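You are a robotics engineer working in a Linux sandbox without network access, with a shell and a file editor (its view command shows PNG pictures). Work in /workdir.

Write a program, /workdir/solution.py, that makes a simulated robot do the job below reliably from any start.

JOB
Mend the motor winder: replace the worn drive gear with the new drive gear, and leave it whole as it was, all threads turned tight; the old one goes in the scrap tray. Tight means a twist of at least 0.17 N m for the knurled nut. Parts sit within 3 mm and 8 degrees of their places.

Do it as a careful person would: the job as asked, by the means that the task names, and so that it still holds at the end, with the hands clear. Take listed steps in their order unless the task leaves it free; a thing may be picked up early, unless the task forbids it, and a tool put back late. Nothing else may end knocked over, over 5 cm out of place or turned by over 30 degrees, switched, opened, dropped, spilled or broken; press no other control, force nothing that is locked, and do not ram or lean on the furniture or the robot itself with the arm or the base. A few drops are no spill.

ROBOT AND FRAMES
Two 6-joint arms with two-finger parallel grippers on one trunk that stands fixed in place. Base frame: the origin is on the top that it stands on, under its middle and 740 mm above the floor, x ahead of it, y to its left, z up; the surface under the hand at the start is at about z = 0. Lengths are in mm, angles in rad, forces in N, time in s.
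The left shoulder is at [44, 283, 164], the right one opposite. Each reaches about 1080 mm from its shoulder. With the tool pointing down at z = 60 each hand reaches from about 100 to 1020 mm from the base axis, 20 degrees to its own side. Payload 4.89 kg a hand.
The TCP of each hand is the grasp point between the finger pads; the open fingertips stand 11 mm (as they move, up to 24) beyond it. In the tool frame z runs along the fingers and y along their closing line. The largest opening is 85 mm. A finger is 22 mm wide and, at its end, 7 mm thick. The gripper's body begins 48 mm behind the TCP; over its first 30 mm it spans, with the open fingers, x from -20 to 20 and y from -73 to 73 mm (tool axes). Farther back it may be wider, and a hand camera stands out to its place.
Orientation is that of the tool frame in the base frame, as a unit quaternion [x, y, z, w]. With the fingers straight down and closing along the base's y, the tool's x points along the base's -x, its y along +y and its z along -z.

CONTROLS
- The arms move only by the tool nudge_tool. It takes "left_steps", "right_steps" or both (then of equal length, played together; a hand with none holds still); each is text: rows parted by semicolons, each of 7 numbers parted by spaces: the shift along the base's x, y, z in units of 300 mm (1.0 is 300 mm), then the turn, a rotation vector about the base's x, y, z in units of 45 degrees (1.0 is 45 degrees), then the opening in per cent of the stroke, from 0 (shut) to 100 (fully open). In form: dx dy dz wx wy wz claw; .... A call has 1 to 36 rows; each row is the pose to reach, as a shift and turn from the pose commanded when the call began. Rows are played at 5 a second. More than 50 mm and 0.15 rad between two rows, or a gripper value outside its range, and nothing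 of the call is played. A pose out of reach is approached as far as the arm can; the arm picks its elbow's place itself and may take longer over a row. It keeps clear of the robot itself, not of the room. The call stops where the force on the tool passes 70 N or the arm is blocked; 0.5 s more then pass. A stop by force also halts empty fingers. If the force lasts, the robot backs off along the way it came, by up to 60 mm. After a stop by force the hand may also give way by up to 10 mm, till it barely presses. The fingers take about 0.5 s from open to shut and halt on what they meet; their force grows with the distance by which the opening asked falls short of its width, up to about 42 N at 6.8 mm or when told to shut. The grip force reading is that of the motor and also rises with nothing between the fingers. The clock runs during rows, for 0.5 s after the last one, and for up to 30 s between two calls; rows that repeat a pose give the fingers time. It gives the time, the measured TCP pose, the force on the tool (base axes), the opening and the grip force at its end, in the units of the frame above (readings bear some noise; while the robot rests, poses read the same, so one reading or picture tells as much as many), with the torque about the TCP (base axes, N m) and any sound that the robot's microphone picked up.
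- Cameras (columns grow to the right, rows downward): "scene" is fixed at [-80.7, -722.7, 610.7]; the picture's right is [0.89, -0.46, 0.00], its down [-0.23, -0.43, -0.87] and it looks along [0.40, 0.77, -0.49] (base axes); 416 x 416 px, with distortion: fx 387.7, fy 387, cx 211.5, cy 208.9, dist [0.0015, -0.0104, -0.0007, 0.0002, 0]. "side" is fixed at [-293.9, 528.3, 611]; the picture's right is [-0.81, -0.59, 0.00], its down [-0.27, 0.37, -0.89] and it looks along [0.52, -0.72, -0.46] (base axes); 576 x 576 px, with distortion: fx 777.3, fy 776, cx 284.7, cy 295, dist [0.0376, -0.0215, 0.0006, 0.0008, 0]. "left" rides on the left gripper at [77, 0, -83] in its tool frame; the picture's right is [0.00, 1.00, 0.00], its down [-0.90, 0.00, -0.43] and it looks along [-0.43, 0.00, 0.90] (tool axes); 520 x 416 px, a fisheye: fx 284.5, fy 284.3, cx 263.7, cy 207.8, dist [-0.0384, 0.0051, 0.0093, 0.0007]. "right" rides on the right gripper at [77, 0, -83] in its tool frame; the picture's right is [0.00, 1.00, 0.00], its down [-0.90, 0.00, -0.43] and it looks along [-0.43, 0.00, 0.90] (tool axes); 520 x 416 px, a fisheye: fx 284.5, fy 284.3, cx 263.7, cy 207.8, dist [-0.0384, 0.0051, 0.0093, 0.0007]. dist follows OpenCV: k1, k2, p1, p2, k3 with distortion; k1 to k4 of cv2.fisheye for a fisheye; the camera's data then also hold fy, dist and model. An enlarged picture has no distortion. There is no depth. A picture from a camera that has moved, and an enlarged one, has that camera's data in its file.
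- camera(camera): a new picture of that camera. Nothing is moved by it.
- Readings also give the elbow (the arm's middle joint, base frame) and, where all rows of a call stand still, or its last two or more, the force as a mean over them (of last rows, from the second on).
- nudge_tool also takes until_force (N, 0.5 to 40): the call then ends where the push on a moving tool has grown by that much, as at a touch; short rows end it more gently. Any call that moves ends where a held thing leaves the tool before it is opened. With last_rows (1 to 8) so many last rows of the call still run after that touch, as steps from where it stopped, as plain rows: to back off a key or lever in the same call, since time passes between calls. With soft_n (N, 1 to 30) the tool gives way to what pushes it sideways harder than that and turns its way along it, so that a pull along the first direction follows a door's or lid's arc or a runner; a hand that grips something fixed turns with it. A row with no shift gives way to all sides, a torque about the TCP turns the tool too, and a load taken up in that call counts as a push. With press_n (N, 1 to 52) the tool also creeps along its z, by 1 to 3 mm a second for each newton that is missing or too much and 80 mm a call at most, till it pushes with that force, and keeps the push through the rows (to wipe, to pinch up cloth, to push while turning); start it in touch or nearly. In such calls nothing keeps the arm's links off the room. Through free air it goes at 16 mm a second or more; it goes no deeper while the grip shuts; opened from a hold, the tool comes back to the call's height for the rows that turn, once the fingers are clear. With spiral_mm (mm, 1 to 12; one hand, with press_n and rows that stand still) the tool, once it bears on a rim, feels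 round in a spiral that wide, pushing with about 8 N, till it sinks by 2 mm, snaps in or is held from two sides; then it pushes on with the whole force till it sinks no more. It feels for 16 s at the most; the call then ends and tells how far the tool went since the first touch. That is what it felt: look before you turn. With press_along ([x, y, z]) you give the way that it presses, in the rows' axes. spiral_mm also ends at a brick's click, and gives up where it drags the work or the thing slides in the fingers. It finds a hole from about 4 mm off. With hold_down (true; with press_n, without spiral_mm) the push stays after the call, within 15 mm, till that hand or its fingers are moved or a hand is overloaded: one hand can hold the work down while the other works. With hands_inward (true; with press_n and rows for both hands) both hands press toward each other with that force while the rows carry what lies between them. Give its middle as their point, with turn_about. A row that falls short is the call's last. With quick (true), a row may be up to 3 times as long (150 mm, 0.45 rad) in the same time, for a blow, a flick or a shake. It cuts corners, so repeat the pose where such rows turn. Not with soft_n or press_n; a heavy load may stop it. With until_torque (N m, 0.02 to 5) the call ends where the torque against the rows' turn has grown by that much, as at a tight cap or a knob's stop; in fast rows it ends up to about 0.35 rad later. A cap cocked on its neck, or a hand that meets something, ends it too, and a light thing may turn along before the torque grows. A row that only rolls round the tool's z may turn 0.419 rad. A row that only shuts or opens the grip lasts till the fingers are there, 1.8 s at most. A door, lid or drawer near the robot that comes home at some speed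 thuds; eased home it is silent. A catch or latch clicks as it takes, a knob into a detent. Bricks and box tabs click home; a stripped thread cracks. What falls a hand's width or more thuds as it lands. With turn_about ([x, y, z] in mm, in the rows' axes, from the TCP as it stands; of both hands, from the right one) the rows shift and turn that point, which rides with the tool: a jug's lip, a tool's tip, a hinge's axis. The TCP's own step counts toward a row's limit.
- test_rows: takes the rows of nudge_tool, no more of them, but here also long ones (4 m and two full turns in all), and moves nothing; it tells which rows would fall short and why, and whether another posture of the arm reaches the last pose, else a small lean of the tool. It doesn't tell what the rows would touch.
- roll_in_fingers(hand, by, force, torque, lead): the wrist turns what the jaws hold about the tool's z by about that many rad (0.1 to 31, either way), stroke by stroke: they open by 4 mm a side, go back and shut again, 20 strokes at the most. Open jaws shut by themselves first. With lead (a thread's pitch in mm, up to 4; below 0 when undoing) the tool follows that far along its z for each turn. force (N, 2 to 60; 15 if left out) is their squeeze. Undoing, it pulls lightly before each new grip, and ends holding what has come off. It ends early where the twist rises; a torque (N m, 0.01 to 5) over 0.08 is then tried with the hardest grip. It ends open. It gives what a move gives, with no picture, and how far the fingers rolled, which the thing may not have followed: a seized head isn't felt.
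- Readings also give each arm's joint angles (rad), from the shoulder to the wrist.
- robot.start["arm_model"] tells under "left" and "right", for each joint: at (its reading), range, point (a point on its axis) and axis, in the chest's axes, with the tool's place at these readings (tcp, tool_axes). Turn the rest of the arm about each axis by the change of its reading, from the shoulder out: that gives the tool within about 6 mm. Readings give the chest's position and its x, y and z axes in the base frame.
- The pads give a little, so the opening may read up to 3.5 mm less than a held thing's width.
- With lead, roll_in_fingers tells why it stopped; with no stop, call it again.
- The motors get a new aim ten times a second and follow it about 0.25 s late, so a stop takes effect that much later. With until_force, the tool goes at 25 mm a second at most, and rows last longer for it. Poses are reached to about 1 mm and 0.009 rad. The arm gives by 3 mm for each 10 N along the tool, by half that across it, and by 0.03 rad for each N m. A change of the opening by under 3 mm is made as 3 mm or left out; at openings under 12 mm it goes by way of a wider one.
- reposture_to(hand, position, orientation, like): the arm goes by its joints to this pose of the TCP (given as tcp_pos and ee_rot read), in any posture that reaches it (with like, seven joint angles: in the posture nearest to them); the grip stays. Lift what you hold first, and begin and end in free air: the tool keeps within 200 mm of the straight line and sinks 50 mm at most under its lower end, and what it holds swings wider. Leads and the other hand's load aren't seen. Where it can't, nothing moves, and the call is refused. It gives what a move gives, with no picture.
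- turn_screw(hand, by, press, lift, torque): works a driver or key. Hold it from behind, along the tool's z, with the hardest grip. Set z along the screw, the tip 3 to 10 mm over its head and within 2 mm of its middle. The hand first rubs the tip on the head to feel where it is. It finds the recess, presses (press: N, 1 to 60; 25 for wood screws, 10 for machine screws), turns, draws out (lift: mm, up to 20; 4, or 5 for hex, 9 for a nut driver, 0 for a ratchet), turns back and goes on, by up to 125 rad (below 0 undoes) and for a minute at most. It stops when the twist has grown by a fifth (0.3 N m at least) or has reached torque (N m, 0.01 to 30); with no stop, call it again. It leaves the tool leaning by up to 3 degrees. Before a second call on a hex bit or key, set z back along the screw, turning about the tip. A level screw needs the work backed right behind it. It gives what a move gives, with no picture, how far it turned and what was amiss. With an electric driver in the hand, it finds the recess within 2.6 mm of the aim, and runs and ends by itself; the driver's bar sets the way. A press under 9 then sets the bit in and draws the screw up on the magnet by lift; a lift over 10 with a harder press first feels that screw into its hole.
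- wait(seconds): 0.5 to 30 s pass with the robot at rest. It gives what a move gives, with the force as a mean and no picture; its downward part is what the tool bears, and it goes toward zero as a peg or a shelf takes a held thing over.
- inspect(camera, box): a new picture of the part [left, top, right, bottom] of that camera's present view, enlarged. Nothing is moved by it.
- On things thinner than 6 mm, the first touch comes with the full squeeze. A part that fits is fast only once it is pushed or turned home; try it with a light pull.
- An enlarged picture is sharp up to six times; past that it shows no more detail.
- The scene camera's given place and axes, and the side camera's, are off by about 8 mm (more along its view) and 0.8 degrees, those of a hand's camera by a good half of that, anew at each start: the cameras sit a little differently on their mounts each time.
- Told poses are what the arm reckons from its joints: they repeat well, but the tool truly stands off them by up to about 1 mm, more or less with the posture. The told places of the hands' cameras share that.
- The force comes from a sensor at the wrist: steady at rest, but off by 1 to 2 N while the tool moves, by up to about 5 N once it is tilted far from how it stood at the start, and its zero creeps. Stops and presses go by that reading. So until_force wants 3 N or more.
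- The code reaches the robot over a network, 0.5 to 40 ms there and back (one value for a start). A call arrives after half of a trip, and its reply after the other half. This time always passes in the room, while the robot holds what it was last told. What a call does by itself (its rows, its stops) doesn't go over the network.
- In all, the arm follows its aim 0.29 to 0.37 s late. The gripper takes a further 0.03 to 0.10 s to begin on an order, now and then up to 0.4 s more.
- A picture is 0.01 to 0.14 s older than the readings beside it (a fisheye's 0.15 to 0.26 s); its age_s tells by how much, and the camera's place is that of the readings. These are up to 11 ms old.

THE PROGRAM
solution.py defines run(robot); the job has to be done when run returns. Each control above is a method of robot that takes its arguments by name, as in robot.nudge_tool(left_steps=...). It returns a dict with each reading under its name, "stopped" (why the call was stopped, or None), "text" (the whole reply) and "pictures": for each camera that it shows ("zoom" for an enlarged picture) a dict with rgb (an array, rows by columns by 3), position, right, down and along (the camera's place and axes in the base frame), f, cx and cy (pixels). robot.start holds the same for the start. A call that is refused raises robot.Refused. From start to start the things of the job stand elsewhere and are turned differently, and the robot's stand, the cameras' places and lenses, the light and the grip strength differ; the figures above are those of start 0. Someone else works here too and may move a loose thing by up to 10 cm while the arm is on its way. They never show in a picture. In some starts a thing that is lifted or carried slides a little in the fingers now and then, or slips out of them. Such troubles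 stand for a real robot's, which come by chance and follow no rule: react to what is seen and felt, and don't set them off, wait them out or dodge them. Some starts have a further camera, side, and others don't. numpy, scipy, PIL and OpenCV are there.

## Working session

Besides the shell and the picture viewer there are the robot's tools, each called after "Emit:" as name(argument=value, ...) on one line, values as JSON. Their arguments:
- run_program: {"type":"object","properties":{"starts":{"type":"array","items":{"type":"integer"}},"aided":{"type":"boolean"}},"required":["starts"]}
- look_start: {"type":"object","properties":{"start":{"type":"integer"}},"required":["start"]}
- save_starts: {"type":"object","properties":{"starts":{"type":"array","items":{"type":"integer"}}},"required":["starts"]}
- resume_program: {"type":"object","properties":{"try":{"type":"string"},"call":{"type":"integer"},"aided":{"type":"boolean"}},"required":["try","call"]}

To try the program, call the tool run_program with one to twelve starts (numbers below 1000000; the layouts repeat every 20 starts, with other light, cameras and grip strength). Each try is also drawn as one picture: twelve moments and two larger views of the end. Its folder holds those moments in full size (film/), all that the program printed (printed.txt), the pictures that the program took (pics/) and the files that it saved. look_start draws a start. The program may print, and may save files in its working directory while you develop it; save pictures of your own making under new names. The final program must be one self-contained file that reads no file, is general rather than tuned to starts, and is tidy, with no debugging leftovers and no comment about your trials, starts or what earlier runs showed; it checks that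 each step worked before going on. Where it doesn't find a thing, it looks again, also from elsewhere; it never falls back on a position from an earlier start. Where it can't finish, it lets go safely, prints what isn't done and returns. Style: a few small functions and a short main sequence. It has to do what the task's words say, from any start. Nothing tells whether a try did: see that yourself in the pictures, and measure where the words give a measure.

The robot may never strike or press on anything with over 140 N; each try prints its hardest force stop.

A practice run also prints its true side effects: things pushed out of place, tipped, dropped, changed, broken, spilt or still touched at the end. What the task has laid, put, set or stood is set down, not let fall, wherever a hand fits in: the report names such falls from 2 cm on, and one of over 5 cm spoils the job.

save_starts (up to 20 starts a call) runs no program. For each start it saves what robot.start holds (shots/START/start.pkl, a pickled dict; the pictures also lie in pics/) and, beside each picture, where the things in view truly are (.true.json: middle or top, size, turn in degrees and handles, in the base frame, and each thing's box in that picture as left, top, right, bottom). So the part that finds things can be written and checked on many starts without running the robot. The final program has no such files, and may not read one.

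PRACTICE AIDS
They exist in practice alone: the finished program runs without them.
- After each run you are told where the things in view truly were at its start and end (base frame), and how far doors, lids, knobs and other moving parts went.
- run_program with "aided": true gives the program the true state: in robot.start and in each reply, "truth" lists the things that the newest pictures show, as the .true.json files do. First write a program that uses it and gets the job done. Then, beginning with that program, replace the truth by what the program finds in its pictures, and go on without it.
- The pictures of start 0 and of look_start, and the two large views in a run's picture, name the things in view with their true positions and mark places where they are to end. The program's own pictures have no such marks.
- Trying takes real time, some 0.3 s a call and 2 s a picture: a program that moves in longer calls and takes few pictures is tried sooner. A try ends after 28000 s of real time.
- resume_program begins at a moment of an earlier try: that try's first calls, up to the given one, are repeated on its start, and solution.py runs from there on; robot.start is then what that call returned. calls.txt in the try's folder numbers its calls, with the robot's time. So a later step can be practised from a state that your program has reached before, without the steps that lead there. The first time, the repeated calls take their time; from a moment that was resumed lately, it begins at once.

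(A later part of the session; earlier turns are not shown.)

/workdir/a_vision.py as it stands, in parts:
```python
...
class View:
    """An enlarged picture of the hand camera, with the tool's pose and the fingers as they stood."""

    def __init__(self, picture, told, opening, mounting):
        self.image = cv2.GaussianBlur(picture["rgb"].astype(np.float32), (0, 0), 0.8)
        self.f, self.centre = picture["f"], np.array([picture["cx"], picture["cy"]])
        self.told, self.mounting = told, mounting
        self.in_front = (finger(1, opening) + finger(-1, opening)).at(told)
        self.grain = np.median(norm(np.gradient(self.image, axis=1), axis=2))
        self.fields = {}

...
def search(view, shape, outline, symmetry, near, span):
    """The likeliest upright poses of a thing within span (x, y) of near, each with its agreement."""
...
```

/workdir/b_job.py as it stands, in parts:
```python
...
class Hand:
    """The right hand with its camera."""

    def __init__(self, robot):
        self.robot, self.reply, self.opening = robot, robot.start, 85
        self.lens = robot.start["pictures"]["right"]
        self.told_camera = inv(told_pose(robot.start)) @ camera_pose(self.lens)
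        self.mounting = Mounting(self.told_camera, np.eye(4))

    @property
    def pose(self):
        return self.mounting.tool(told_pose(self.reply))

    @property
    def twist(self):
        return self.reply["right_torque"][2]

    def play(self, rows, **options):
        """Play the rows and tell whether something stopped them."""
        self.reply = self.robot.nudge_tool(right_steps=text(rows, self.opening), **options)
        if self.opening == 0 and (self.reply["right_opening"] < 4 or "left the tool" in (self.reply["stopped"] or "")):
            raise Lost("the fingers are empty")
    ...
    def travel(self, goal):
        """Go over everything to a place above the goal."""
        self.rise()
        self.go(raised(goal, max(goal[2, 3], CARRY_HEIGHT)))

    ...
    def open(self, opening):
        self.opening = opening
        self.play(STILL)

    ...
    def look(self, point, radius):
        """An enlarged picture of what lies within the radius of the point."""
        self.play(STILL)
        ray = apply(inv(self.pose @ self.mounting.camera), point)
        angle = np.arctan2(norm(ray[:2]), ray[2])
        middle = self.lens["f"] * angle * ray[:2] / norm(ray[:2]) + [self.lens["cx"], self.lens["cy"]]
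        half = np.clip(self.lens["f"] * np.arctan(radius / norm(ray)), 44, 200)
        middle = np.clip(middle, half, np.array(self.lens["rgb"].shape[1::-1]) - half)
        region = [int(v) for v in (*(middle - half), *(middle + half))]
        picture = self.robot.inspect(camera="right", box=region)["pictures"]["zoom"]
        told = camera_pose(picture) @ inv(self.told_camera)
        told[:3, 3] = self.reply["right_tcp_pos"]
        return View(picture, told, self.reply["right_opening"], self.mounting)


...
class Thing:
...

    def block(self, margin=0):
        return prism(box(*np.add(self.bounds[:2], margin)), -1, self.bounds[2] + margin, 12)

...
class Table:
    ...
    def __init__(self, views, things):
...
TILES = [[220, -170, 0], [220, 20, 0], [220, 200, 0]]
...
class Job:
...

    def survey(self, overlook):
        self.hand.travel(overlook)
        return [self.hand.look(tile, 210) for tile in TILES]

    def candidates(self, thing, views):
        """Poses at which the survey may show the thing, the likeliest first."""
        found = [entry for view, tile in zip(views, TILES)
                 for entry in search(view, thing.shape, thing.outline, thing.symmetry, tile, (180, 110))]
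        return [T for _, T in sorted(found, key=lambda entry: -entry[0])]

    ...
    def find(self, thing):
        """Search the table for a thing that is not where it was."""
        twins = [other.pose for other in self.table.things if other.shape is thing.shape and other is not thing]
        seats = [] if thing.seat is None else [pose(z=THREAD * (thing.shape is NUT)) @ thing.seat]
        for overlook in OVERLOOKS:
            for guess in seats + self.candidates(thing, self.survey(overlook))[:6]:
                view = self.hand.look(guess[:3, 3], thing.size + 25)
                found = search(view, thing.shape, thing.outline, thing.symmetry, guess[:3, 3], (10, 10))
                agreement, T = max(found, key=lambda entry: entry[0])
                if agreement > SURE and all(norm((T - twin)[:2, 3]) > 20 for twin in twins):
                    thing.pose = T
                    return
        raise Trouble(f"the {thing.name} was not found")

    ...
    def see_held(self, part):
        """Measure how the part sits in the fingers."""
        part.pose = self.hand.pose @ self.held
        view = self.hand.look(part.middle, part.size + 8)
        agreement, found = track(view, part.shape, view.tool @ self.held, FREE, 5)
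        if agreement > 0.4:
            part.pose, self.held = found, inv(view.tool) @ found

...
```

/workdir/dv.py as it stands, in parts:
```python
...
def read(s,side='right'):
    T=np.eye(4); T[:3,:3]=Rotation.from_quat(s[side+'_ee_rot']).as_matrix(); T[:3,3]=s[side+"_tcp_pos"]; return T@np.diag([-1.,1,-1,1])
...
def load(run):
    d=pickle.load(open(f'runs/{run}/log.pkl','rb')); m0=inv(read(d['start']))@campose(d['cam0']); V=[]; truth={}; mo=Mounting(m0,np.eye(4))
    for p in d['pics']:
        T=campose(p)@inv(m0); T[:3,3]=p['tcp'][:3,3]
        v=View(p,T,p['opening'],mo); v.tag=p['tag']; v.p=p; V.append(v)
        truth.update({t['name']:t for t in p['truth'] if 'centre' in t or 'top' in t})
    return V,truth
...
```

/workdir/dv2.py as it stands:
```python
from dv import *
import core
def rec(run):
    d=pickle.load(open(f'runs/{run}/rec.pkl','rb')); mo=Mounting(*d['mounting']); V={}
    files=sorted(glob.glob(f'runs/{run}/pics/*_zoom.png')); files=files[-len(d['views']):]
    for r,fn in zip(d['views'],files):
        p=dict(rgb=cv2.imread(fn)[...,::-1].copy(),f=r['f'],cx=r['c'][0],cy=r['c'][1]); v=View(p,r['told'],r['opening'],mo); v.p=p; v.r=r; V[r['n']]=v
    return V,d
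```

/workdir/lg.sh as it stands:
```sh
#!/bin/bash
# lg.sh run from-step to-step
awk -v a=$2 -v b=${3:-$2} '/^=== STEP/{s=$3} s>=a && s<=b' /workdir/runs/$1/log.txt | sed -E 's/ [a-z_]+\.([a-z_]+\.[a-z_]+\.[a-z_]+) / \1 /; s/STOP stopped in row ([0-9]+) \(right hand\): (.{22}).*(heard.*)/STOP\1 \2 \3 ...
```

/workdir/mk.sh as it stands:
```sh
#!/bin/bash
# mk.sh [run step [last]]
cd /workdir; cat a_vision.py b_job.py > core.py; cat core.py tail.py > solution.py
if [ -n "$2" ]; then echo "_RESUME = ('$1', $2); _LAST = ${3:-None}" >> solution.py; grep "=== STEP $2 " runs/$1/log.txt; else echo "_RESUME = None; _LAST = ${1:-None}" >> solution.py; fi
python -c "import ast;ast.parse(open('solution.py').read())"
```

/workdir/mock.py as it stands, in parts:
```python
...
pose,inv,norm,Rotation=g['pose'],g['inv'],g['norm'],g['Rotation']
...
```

```bash
cd /workdir && W=220 ./lg.sh 015_start20 4 4; echo; W=200 ./lg.sh 015_start22 5 5; echo;  W=200 ./lg.sh 015_start25 9 9 | tail -32
```

```text
=== STEP 4 park cover after call 158 cpu 44
159 take_off.travel.go t290 202.8 -19.4 150.3 y90.1 t(-0.0 -0.2) F [0.0,0.5,0.2] Tz 0.0 op 39.1   
160 take_off.grasp.go t291 201.9 -20.7 119.7 y90.2 t(0.2 -0.0) F [0.1,0.2,0.5] Tz 0.0 op 39.1   
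162 grasp.sees.look PIC winder co [202,-40,76] y-90.0 t0 f66.0
    FIT COVER 0.84 202.1 -40.3 66.0 y-0.1 t(-0.0 -0.0)  from guess -0.2 -0.2 0.0 y-0.0 t(-0.0 -0.0)  in hand -19.7 -0.4 -53.7 y-90.2 t(-0.1 -0.0)
163 take_off.grasp.go t292 201.9 -20.3 110.5 y89.7 t(0.2 0.0) F [0.1,0.3,0.4] Tz 0.01 op 39.1   
164 take_off.grasp.feel t294 202.9 -20.1 96.6 y90.1 t(0.2 0.1) F [0.1,0.4,0.7] Tz 0.01 op 39.1 {'force': 8}  
165 shut_on.shut.open t295 202.8 -20.1 96.6 y90.1 t(0.2 -0.0) F [0.2,0.6,0.8] Tz 0.0 op 24.1   
166 take_off.feel t297 202.5 -20.3 121.6 y90.1 t(0.2 -0.0) F [-0.1,-0.1,-0.1] Tz -0.02 op 0.0 {'force': 12} STOP7 the held thing left th
167 let_go.open t298 202.5 -20.3 121.7 y90.1 t(0.2 -0.0) F [0.1,0.2,-0.1] Tz -0.02 op 36.0   
168 let_go.rise.go t299 202.2 -20.4 149.8 y90.1 t(0.2 -0.0) F [-0.1,0.5,0.0] Tz -0.02 op 36.0   
169 survey.travel.go t302 265.1 10.0 399.9 y-0.0 t(0.1 11.8) F [0.0,0.9,0.6] Tz 0.01 op 36.0   
171 find.survey.look PIC winder co [202,-40,76] y-90.0 t0 f66.0
173 find.survey.look PIC winder co [202,-40,76] y-90.0 t0 f66.0
175 find.survey.look PIC winder co [202,-40,76] y-90.0 t0 f66.0
177 find.look PIC winder co [202,-40,76] y-90.0 t0 f66.0
178 take_off.travel.go t323 203.2 -19.8 150.4 y89.7 t(0.1 0.2) F [0.3,0.1,0.4] Tz 0.0 op 38.8   
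179 take_off.grasp.go t324 202.2 -20.2 119.2 y90.2 t(0.0 0.2) F [0.2,0.3,0.6] Tz 0.01 op 38.8   
181 grasp.sees.look PIC winder co [202,-40,76] y-90.0 t0 f66.0
    FIT COVER 0.84 202.3 -40.0 66.0 y-0.1 t(0.0 -0.0)  from guess -0.4 -0.1 0.0 y-0.0 t(0.0 -0.0)  in hand -19.7 0.1 -53.4 y-90.3 t(0.0 0.1)
182 take_off.grasp.go t325 202.3 -19.2 110.4 y89.6 t(0.2 -0.3) F [0.2,0.3,0.6] Tz 0.0 op 38.8   
183 take_off.grasp.feel t327 202.6 -20.2 97.2 y90.1 t(0.1 0.1) F [0.1,0.2,0.4] Tz 0.0 op 38.8 {'force': 8}  
184 shut_on.shut.open t328 202.6 -20.2 97.2 y90.1 t(0.1 0.1) F [0.2,0.5,0.3] Tz 0.0 op 24.1   
185 take_off.feel t330 202.3 -20.4 122.2 y90.1 t(0.1 0.1) F [0.3,0.2,-0.4] Tz -0.01 op 24.1 {'force': 12}  
186 take_off.rise.go t331 202.8 -19.9 150.4 y90.0 t(0.1 0.1) F [0.0,0.5,-0.7] Tz -0.03 op 24.1   
187 park.reaches TEST every row is in reach
188 park.travel.go t334 350.2 236.6 149.0 y120.0 t(0.4 -0.0) F [0.7,0.2,-0.3] Tz 0.01 op 24.1   
189 park.set_down.go t335 350.3 237.2 76.6 y120.1 t(-0.1 0.2) F [0.0,0.4,-0.3] Tz 0.01 op 24.1   
191 set_down.see_held.look PIC winder co [360,220,56] y-60.0 t0 f46.0
    FIT COVER 0.84 360.3 219.9 46.1 y29.9 t(-0.3 -0.4)  from guess 0.2 -0.2 0.4 y-0.0 t(-0.3 -0.2)  in hand -19.9 0.1 -30.8 y-90.2 t(-0.2 -0.2)
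192 park.set_down.feel t339 350.5 237.4 31.2 y120.2 t(0.2 -0.1) F [0.4,0.3,-0.3] Tz 0.01 op 24.1 {'force': 4} STOP13 the force on the tool 
193 park.set_down.open t340 350.6 237.4 31.4 y120.2 t(0.2 -0.1) F [0.4,0.5,0.6] Tz 0.01 op 36.0   
194 set_down.rise.go t342 350.5 237.4 149.8 y120.2 t(0.2 -0.1) F [0.2,0.5,0.1] Tz -0.02 op 36.0   

=== STEP 5 scrap worn gear after call 171 cpu 41
172 take_off.travel.go t299 252.2 38.0 149.8 y89.9 t(0.2 -0.1) F [0.0,0.9,0.8] Tz 0.02 op 28.0   
173 take_off.grasp.go t300 252.4 38.4 119.6 y89.8 t(-0.2 0.1) F [-1.1,0.6,0.6] Tz 0.01 op 28.0   
175 grasp.sees.look PIC worn driv [252,38,77] y-90.0 t0 f55.0; scrap tra [192,254,15] y-75.0 t0 f0.0
    FIT GEAR 0.71 252.1 38.2 55.0 y0.0 t(-0.0 0.0)  from guess -0.2 0.1 -0.0 y0.0 t(0.0 -0.0)  in hand 0.0 0.5 -64.4 y-90.0 t(0.1 0.3)
176 take_off.grasp.go t302 252.3 37.8 111.0 y89.8 t(0.2 -0.1) F [0.4,-0.2,1.2] Tz 0.01 op 28.0   
177 take_off.grasp.feel t304 252.4 38.0 97.2 y90.5 t(-0.2 0.1) F [-0.3,0.1,1.2] Tz 0.01 op 28.0 {'force': 8}  
178 shut_on.shut.open t305 252.4 38.0 97.1 y90.5 t(-0.2 0.0) F [0.4,-0.2,0.6] Tz 0.02 op 14.1   
179 take_off.feel t307 252.4 38.8 120.1 y90.4 t(-0.2 0.1) F [-0.3,0.0,0.4] Tz 0.01 op 14.1 {'force': 12}  
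180 take_off.rise.go t308 252.0 38.2 149.8 y90.5 t(-0.2 0.1) F [-0.3,0.3,-0.1] Tz -0.03 op 14.1   
181 scrap.choose.reaches TEST right hand would fall short: row 1,2 (row 1: the arm would meet the other arm; short by 1
182 scrap.choose.reaches TEST right hand would fall short: row 3 (row 3: the arm would meet the other arm; short by 88.0
183 scrap.choose.reaches TEST right hand would fall short: row 3 (row 3: the arm would meet the other arm; short by 49.0
184 scrap.choose.reaches TEST right hand would fall short: row 1,2 (row 1: the arm would meet the other arm; short by 2
185 scrap.choose.reaches TEST right hand would fall short: row 3,4 (row 3: the arm would meet the other arm; short by 2
186 scrap.choose.reaches TEST right hand would fall short: row 2,3 (row 2: the arm would meet the other arm; short by 2
187 scrap.choose.reaches TEST every row is in reach
188 scrap.travel.go t309 192.0 253.5 150.1 y44.7 t(-0.0 12.0) F [0.3,-0.3,0.3] Tz -0.01 op 14.1   
190 scrap.sees.look PIC worn driv [189,250,130] y-136.0 t12 f104.0; scrap tra [192,254,15] y-75.0 t0 f0.0
    FIT TRAY 0.62 192.5 253.7 0.0 y104.9 t(0.0 -0.0)  from guess 0.1 -0.2 0.0 y-0.1 t(0.0 -0.0)  in hand 31.8 0.1 -147.0 y59.6 t(-10.4 -6.1)
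191 scrap.set_down.go t312 199.2 259.9 90.0 y44.8 t(0.1 11.9) F [-0.5,0.0,0.5] Tz 0.0 op 14.1   
193 set_down.see_held.look PIC worn driv [196,257,70] y-136.0 t12 f44.0; scrap tra [192,254,15] y-75.0 t0 f0.0
    FIT GEAR 0.54 192.9 253.6 49.0 y-45.8 t(-12.3 -0.9)  from guess 0.3 -0.2 0.2 y-0.2 t(-0.3 -0.9)  in hand 0.0 0.1 -41.9 y-90.6 t(-0.3 -0.7)
194 scrap.set_down.feel t316 199.3 259.6 49.7 y44.4 t(0.5 11.7) F [0.7,-0.4,1.0] Tz 0.01 op 14.1 {'force': 4} STOP13 the force on the tool 
196 bears.see_held.look PIC worn driv [196,257,30] y-136.0 t9 f5.0; scrap tra [192,254,15] y-75.0 t0 f0.0
    FIT GEAR 0.55 193.5 254.6 8.5 y-46.2 t(-9.8 -0.5)  from guess 0.0 1.0 -0.3 y-0.1 t(2.2 -0.1)  in hand 1.0 0.0 -42.2 y-90.8 t(1.9 -0.8)
197 set_down.rise.go t318 199.5 259.5 150.6 y44.4 t(0.5 11.7) F [0.4,-0.2,0.0] Tz -0.03 op 14.1   
198 scrap.choose.reaches TEST right hand would fall short: row 2,3 (row 2: the arm would meet the other arm; short by 4
199 scrap.choose.reaches TEST right hand would fall short: row 2 (row 2: the arm would meet the other arm; short by 90.0
200 scrap.choose.reaches TEST right hand would fall short: row 2,3,4 (row 2: the arm would meet the other arm; short b
201 scrap.choose.reaches TEST right hand would fall short: row 2,3 (row 2: the arm would meet the other arm; short by 4
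202 scrap.choose.reaches TEST right hand would fall short: row 2,3 (row 2: the arm would meet the other arm; short by 5
203 scrap.choose.reaches TEST right hand would fall short: row 1,2 (row 1: the arm would meet the other arm; short by 2
204 scrap.choose.reaches TEST every row is in reach
205 scrap.travel.go t319 192.2 253.8 148.9 y44.9 t(0.3 12.1) F [1.0,0.0,0.6] Tz -0.02 op 14.1   
207 scrap.sees.look PIC worn driv [189,251,129] y-136.0 t10 f104.0; scrap tra [192,254,15] y-75.0 t0 f0.0
    FIT TRAY 0.62 192.4 253.6 0.0 y105.0 t(0.0 -0.0)  from guess -0.1 0.1 0.0 y0.1 t(0.0 -0.0)  in hand 31.5 -0.9 -145.5 y59.5 t(-10.7 -6.0)
208 scrap.set_down.go t322 197.7 258.8 91.5 y44.9 t(0.3 12.1) F [0.0,0.0,0.9] Tz 0.02 op 14.1   
210 set_down.see_held.look PIC worn driv [194,256,71] y-136.0 t10 f46.0; scrap tra [192,254,15] y-75.0 t0 f0.0
    FIT GEAR 0.54 191.9 253.3 49.9 y-45.6 t(-10.5 -0.6)  from guess -0.0 -0.1 0.1 y0.1 t(-0.2 0.0)  in hand 0.9 0.1 -42.2 y-90.7 t(1.7 -0.7)
211 scrap.set_down.feel t326 197.5 258.9 48.8 y44.9 t(-0.1 11.8) F [-0.5,-0.1,1.0] Tz 0.0 op 14.1 {'force': 4} STOP13 the force on the tool 
213 bears.see_held.look PIC worn driv [194,256,29] y-136.0 t7 f5.0; scrap tra [192,254,15] y-75.0 t0 f0.0
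    FIT GEAR 0.65 193.0 254.5 7.3 y-45.5 t(-6.4 0.2)  from guess -0.2 1.4 -0.1 y0.1 t(3.8 1.3)  in hand 2.3 0.2 -42.2 y-90.5 t(5.5 0.5)
214 set_down.rise.go t328 198.9 258.9 150.6 y44.9 t(-0.1 11.8) F [0.3,-0.3,0.0] Tz -0.03 op 14.1   
215 scrap.choose.reaches TEST right hand would fall short: row 2,3 (row 2: the arm would meet the other arm; short by 4
216 scrap.choose.reaches TEST right hand would fall short: row 2 (row 2: the arm would meet the other arm; short by 91.0
217 scrap.choose.reaches TEST right hand would fall short: row 1,2,3,4 (row 1: the arm would meet the other arm; shor
218 scrap.choose.reaches TEST right hand would fall short: row 2,3 (row 2: the arm would meet the other arm; short by 4
219 scrap.choose.reaches TEST right hand would fall short: row 2,3 (row 2: the arm would meet the other arm; short by 4
220 scrap.choose.reaches TEST right hand would fall short: row 1,2 (row 1: the arm would meet the other arm; short by 2
221 scrap.choose.reaches TEST every row is in reach
222 scrap.travel.go t329 191.5 254.0 149.5 y44.9 t(-0.1 11.8) F [0.3,-0.4,0.4] Tz -0.02 op 14.1   
224 scrap.sees.look PIC worn driv [188,251,130] y-136.0 t7 f105.0; scrap tra [192,254,15] y-75.0 t0 f0.0
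    FIT TRAY 0.61 192.6 253.8 0.0 y105.0 t(0.0 -0.0)  from guess 0.1 -0.3 -0.0 y0.0 t(0.0 -0.0)  in hand 31.6 -0.4 -146.2 y59.5 t(-10.2 -6.2)
225 scrap.set_down.go t331 197.8 257.4 90.8 y44.9 t(0.3 12.1) F [0.0,-1.2,0.4] Tz -0.03 op 14.1   
227 set_down.see_held.look PIC worn driv [194,254,71] y-136.0 t7 f47.0; scrap tra [192,254,15] y-75.0 t0 f0.0
    FIT GEAR 0.54 192.8 253.0 49.3 y-45.5 t(-6.6 0.6)  from guess 0.0 0.0 -0.1 y-0.0 t(0.1 -0.1)  in hand 2.3 0.2 -42.2 y-90.5 t(5.6 0.5)
228 scrap.set_down.feel t336 197.4 258.5 47.5 y44.9 t(-0.1 11.8) F [0.1,0.5,0.7] Tz 0.03 op 14.1 {'force': 4} STOP13 the force on the tool 
229 scrap.set_down.open t337 197.5 258.3 48.1 y44.9 t(-0.1 11.8) F [0.1,0.2,0.4] Tz 0.02 op 25.9   
230 set_down.rise.go t338 197.4 258.1 149.9 y44.9 t(-0.1 11.7) F [0.4,0.0,0.8] Tz -0.02 op 25.9   
232 scrap.sees.look PIC worn driv [194,256,26] y-136.0 t0 f4.0; scrap tra [192,254,15] y-75.0 t0 f0.0
    FIT TRAY 0.65 192.6 253.6 0.0 y105.0 t(0.0 -0.0)  from guess -0.1 0.1 0.0 y-0.1 t(0.0 -0.0)  in hand 24.2 0.7 -147.8 y59.4 t(-10.2 -6.2)
234 scrap.sees.look PIC worn driv [194,256,26] y-136.0 t0 f4.0; scrap tra [192,254,15] y-75.0 t0 f0.0
    FIT GEAR 0.75 194.7 255.9 4.0 y-45.7 t(0.0 0.0)  from guess 0.1 2.7 -0.0 y-0.1 t(0.0 0.0)  in hand 26.3 0.7 -143.2 y-90.7 t(11.9 0.4)

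355 screw_on.regrip.roll t545 201.8 31.8 99.7 y195.5 t(0.0 0.1) F [0.1,0.2,-0.5] Tz 0.01 op 34.8   
356 screw_on.regrip.go t546 203.2 32.1 98.5 y194.7 t(0.0 0.1) F [0.0,0.1,-0.4] Tz 0.01 op 34.8   
357 shut_on.shut.open t547 203.2 32.0 99.0 y194.7 t(0.1 0.1) F [0.0,-1.0,0.8] Tz -0.03 op 24.8   
358 screw_on.roll t550 202.3 32.6 98.1 y-105.1 t(-0.0 0.3) F [-2.4,2.9,-0.2] Tz 0.0 op 24.8 {'torque': 0.12}  
359 screw_on.regrip.open t551 202.6 31.7 98.2 y-105.1 t(0.2 -0.1) F [0.1,0.4,-0.4] Tz 0.01 op 34.5   
360 screw_on.regrip.roll t554 202.8 31.7 98.8 y195.1 t(0.3 -0.2) F [0.0,0.6,-0.2] Tz -0.01 op 34.5   
361 screw_on.regrip.go t555 202.2 32.5 98.0 y194.9 t(-0.2 0.4) F [0.2,0.2,-0.3] Tz -0.01 op 34.5   
362 shut_on.shut.open t556 202.5 31.7 98.0 y194.8 t(0.1 0.5) F [0.6,-2.8,0.4] Tz -0.01 op 23.1   
363 screw_on.roll t560 202.5 32.3 97.2 y-104.7 t(-0.3 0.4) F [0.5,0.6,-3.2] Tz -0.05 op 23.1 {'torque': 0.12}  
364 screw_on.regrip.open t562 202.5 32.3 97.8 y-104.7 t(-0.3 0.4) F [0.4,0.3,-0.5] Tz -0.04 op 34.5   
365 screw_on.regrip.roll t566 202.3 32.3 98.1 y195.1 t(-0.1 0.1) F [0.3,0.7,-0.1] Tz -0.01 op 34.5   
366 screw_on.regrip.go t566 202.3 32.3 98.0 y195.1 t(0.0 0.2) F [0.3,0.6,-0.4] Tz -0.01 op 34.5   
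367 shut_on.shut.open t568 202.5 31.8 98.0 y195.1 t(0.1 0.2) F [0.9,-2.5,0.4] Tz -0.04 op 24.8   
368 screw_on.roll t569 202.4 31.4 97.8 y123.7 t(0.1 0.3) F [-0.6,-1.6,1.6] Tz -0.1 op 24.8 {'torque': 0.12} STOP4 the torque grew by the
369 screw_on.tighten.roll t570 202.4 31.4 97.8 y120.0 t(0.2 0.3) F [0.7,0.1,-0.6] Tz 0.09 op 24.8   
370 screw_on.tighten.roll t571 202.4 31.4 97.8 y116.2 t(0.2 0.3) F [0.5,0.4,-0.1] Tz 0.08 op 24.8   
371 screw_on.tighten.roll t572 202.4 31.4 97.8 y112.4 t(0.2 0.3) F [-0.2,0.0,-0.2] Tz 0.09 op 24.8   
372 screw_on.tighten.roll t572 202.3 31.4 97.8 y108.2 t(0.1 0.3) F [1.8,1.6,-0.2] Tz 0.13 op 24.8   
373 screw_on.tighten.roll t573 202.3 31.3 97.8 y104.3 t(0.0 0.3) F [1.9,0.9,-0.6] Tz 0.26 op 24.8   
374 screw_on.tighten.roll t574 202.3 31.3 97.8 y100.6 t(0.1 0.2) F [0.9,0.8,-0.1] Tz 0.35 op 24.8   
375 screw_on.tighten.roll t575 202.3 31.3 97.8 y96.3 t(0.0 0.3) F [1.0,0.0,-0.5] Tz 0.25 op 24.8   
376 screw_on.tighten.roll t576 202.2 31.4 97.8 y92.4 t(0.0 0.3) F [0.3,0.6,-0.2] Tz 0.23 op 24.8   
377 screw_on.tighten.roll t576 202.2 31.4 97.7 y88.5 t(-0.0 0.3) F [-0.1,0.5,0.0] Tz 0.3 op 24.8   
378 screw_on.tighten.roll t577 202.2 31.5 97.7 y84.5 t(0.1 0.3) F [-0.1,0.3,-0.2] Tz 0.21 op 24.8   
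379 screw_on.tighten.roll t578 202.2 31.5 97.7 y80.2 t(-0.0 0.2) F [0.1,0.3,-0.4] Tz 0.19 op 24.8   
380 screw_on.tighten.roll t579 202.2 31.5 97.7 y76.2 t(-0.0 0.2) F [0.1,0.0,-0.2] Tz 0.1 op 24.4   
381 screw_on.tighten.roll t580 202.2 31.6 97.7 y72.0 t(0.1 0.2) F [0.2,0.4,-0.3] Tz 0.05 op 24.1   
382 screw_on.tighten.roll t580 202.2 31.6 97.7 y68.1 t(-0.0 0.2) F [0.8,1.0,-0.5] Tz 0.1 op 23.1   
383 screw_on.tighten.roll t581 202.3 31.6 97.7 y64.4 t(0.1 0.2) F [0.6,1.2,-0.5] Tz 0.4 op 23.1   
384 screw_on.tighten.roll t582 202.3 31.7 97.7 y60.5 t(0.1 0.2) F [0.4,-0.5,0.2] Tz 0.44 op 23.1   
385 let_go.open t583 202.3 31.7 97.6 y60.0 t(0.1 0.2) F [0.2,0.6,-0.3] Tz 0.0 op 36.4   
386 let_go.rise.go t584 201.8 31.3 150.4 y60.0 t(0.1 0.1) F [-0.2,0.3,-0.7] Tz -0.01 op 36.4   
```

```bash
cd /workdir && cat runs/012_start4/printed.txt | head; grep -n "left the" -B14 -A6 runs/012_start4/log.txt | cut -c1-420; grep "left the" runs/015_start20/log.txt; grep -n "^16[5-7]" runs/015_start20/calls.txt | cut -c1-300
```

```text
step 3 call 147 <run_path>.Slipped: the fingers are empty
142-133 remove.unscrew.regrip.open t243 252.1 131.9 101.8 y194.9 t(0.2 -0.0) F [-0.3, -0.1, 0.2] Tz 0.01 op 34.4   
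143-134 remove.unscrew.regrip.roll t246 252.4 132.0 101.5 y-105.2 t(0.1 -0.1) F [-0.1, -0.2, 0.8] Tz 0.01 op 34.4   
144-135 remove.unscrew.regrip.go t247 252.6 132.0 101.6 y-105.0 t(0.1 -0.1) F [0.0, -0.1, 0.5] Tz 0.01 op 34.4   
145-136 unscrew.regrip.shut.open t248 252.1 131.9 102.3 y-104.5 t(0.1 -0.1) F [-1.6, 0.3, 0.3] Tz -0.01 op 24.4   
146-137 remove.unscrew.roll t252 252.2 131.9 103.1 y195.1 t(0.3 -0.0) F [-0.2, -0.9, 3.5] Tz -0.03 op 24.4   
147-138 remove.unscrew.regrip.open t253 252.0 132.0 102.0 y194.6 t(0.2 -0.0) F [0.1, -0.2, 0.2] Tz 0.02 op 34.4   
148-139 remove.unscrew.regrip.roll t256 251.9 132.0 101.7 y-105.0 t(-0.1 -0.1) F [0.0, -0.4, 1.0] Tz 0.0 op 34.4   
149-140 remove.unscrew.regrip.go t257 252.8 132.1 103.5 y-104.7 t(0.0 -0.2) F [0.2, -0.2, 0.3] Tz -0.01 op 34.4   
150-141 unscrew.regrip.shut.open t258 252.4 132.3 103.6 y-104.7 t(-0.1 -0.1) F [-2.2, 1.4, 1.3] Tz -0.02 op 24.9   
151-142 remove.unscrew.roll t261 253.0 132.2 103.9 y195.2 t(0.2 0.1) F [-1.2, 0.0, 3.5] Tz 0.0 op 24.9   
152-143 remove.unscrew.feel t262 253.1 131.8 115.1 y194.9 t(0.4 0.1) F [0.0, -0.1, 0.2] Tz 0.0 op 24.9 {'until_force': 6}  
153-144 remove.park.rise.go t263 252.8 131.7 159.8 y194.8 t(0.3 -0.0) F [0.3, -0.1, 0.0] Tz -0.01 op 24.9   
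154-145 remove.park.reaches TEST right hand would fall short: row 4, 5 (row 4: the arm would meet the other arm; short by 8
155-146 remove.park.reaches TEST every row is in reach
156:147 remove.park.travel.go t267 149.9 29.9 160.4 y90.2 t(-0.3 -0.2) F [0.6, 0.1, 0.5] Tz 0.01 op 0.0  STOP stopped in row 14 (right hand): the held thing left the tool; the commanded pose is now th heard: thud
157-Traceback (most recent call last):
158-  File "solution.py", line 888, in run
159-    step(*arguments)
160-    ~~~~^^^^^^^^^^^^
161-  File "solution.py", line 788, in remove
162-    (self.scrap if part is self.worn else self.park)(part)
166 bring.take_off.feel t297 202.5 -20.3 121.6 y90.1 t(0.2 -0.0) F [-0.1, -0.1, -0.1] Tz -0.02 op 0.0 {'until_force': 12} STOP stopped in row 7 (right hand): the held thing left the tool; the commanded pose is now the 
165:165 295.1 s nudge_tool
166:166 296.9 s nudge_tool
167:167 298.0 s nudge_tool
```

```bash
cd /workdir && cp b_job.py old/b_015.py && cp a_vision.py old/a_015.py && python - <<'E'
s=open('b_job.py').read()
s=s.replace('''    def survey(self, overlook):
        self.hand.travel(overlook)
        return [self.hand.look(tile, 210) for tile in TILES]
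''','''    def survey(self, overlook, tiles=TILES):
        self.hand.travel(overlook)
        return [self.hand.look(tile, 210) for tile in tiles]
''')
s=s.replace('''        found = [entry for view, tile in zip(views, TILES)
                 for entry in search(view, thing.shape, thing.outline, thing.symmetry, tile, (180, 110))]''','''        found = [entry for view in views
                 for entry in search(view, thing.shape, thing.outline, thing.symmetry, view.aim, (180, 120))]''')
s=s.replace('''self.candidates(thing, self.survey(overlook))[:6]:''','''self.candidates(thing, self.survey(overlook, [*TILES, thing.pose[:3, 3] * [1, 1, 0]]))[:6]:''')
s=s.replace('''        return View(picture, told, self.reply["right_opening"], self.mounting)''','''        return View(picture, point, told, self.reply["right_opening"], self.mounting)''')
s=s.replace('''        part.pose = self.hand.pose @ self.held
        if abs((part.pose - place)[2, 3]) > 2:
            self.see_held(part)
        return abs((part.pose - place)[2, 3]) < 2.5
''','''        part.pose = self.hand.pose @ self.held
        if abs(part.foot - place[2, 3]) > 2:
            self.see_held(part)
        return abs(part.foot - place[2, 3]) < 2.5
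''')
s=s.replace('''    def block(self, margin=0):''','''    @property
    def foot(self):
        return self.pose[2, 3] - self.bounds[0] * norm(self.pose[2, :2])

    def block(self, margin=0):''')
open('b_job.py','w').write(s)
s=open('a_vision.py').read()
s=s.replace('''    def __init__(self, picture, told, opening, mounting):''','''    def __init__(self, picture, aim, told, opening, mounting):''').replace("self.told, self.mounting = told, mounting","self.aim, self.told, self.mounting = aim, told, mounting")
open('a_vision.py','w').write(s)
s=open('dv2.py').read(); open('dv2.py','w').write(s.replace("View(p,r['told']","View(p,r['point'],r['told']"))
s=open('dv.py').read(); open('dv.py','w').write(s.replace("View(p,T,p['opening']","View(p,None,T,p['opening']"))
E
./mk.sh && python mock.py
```

```text
finished 404 485.9999999999988
```

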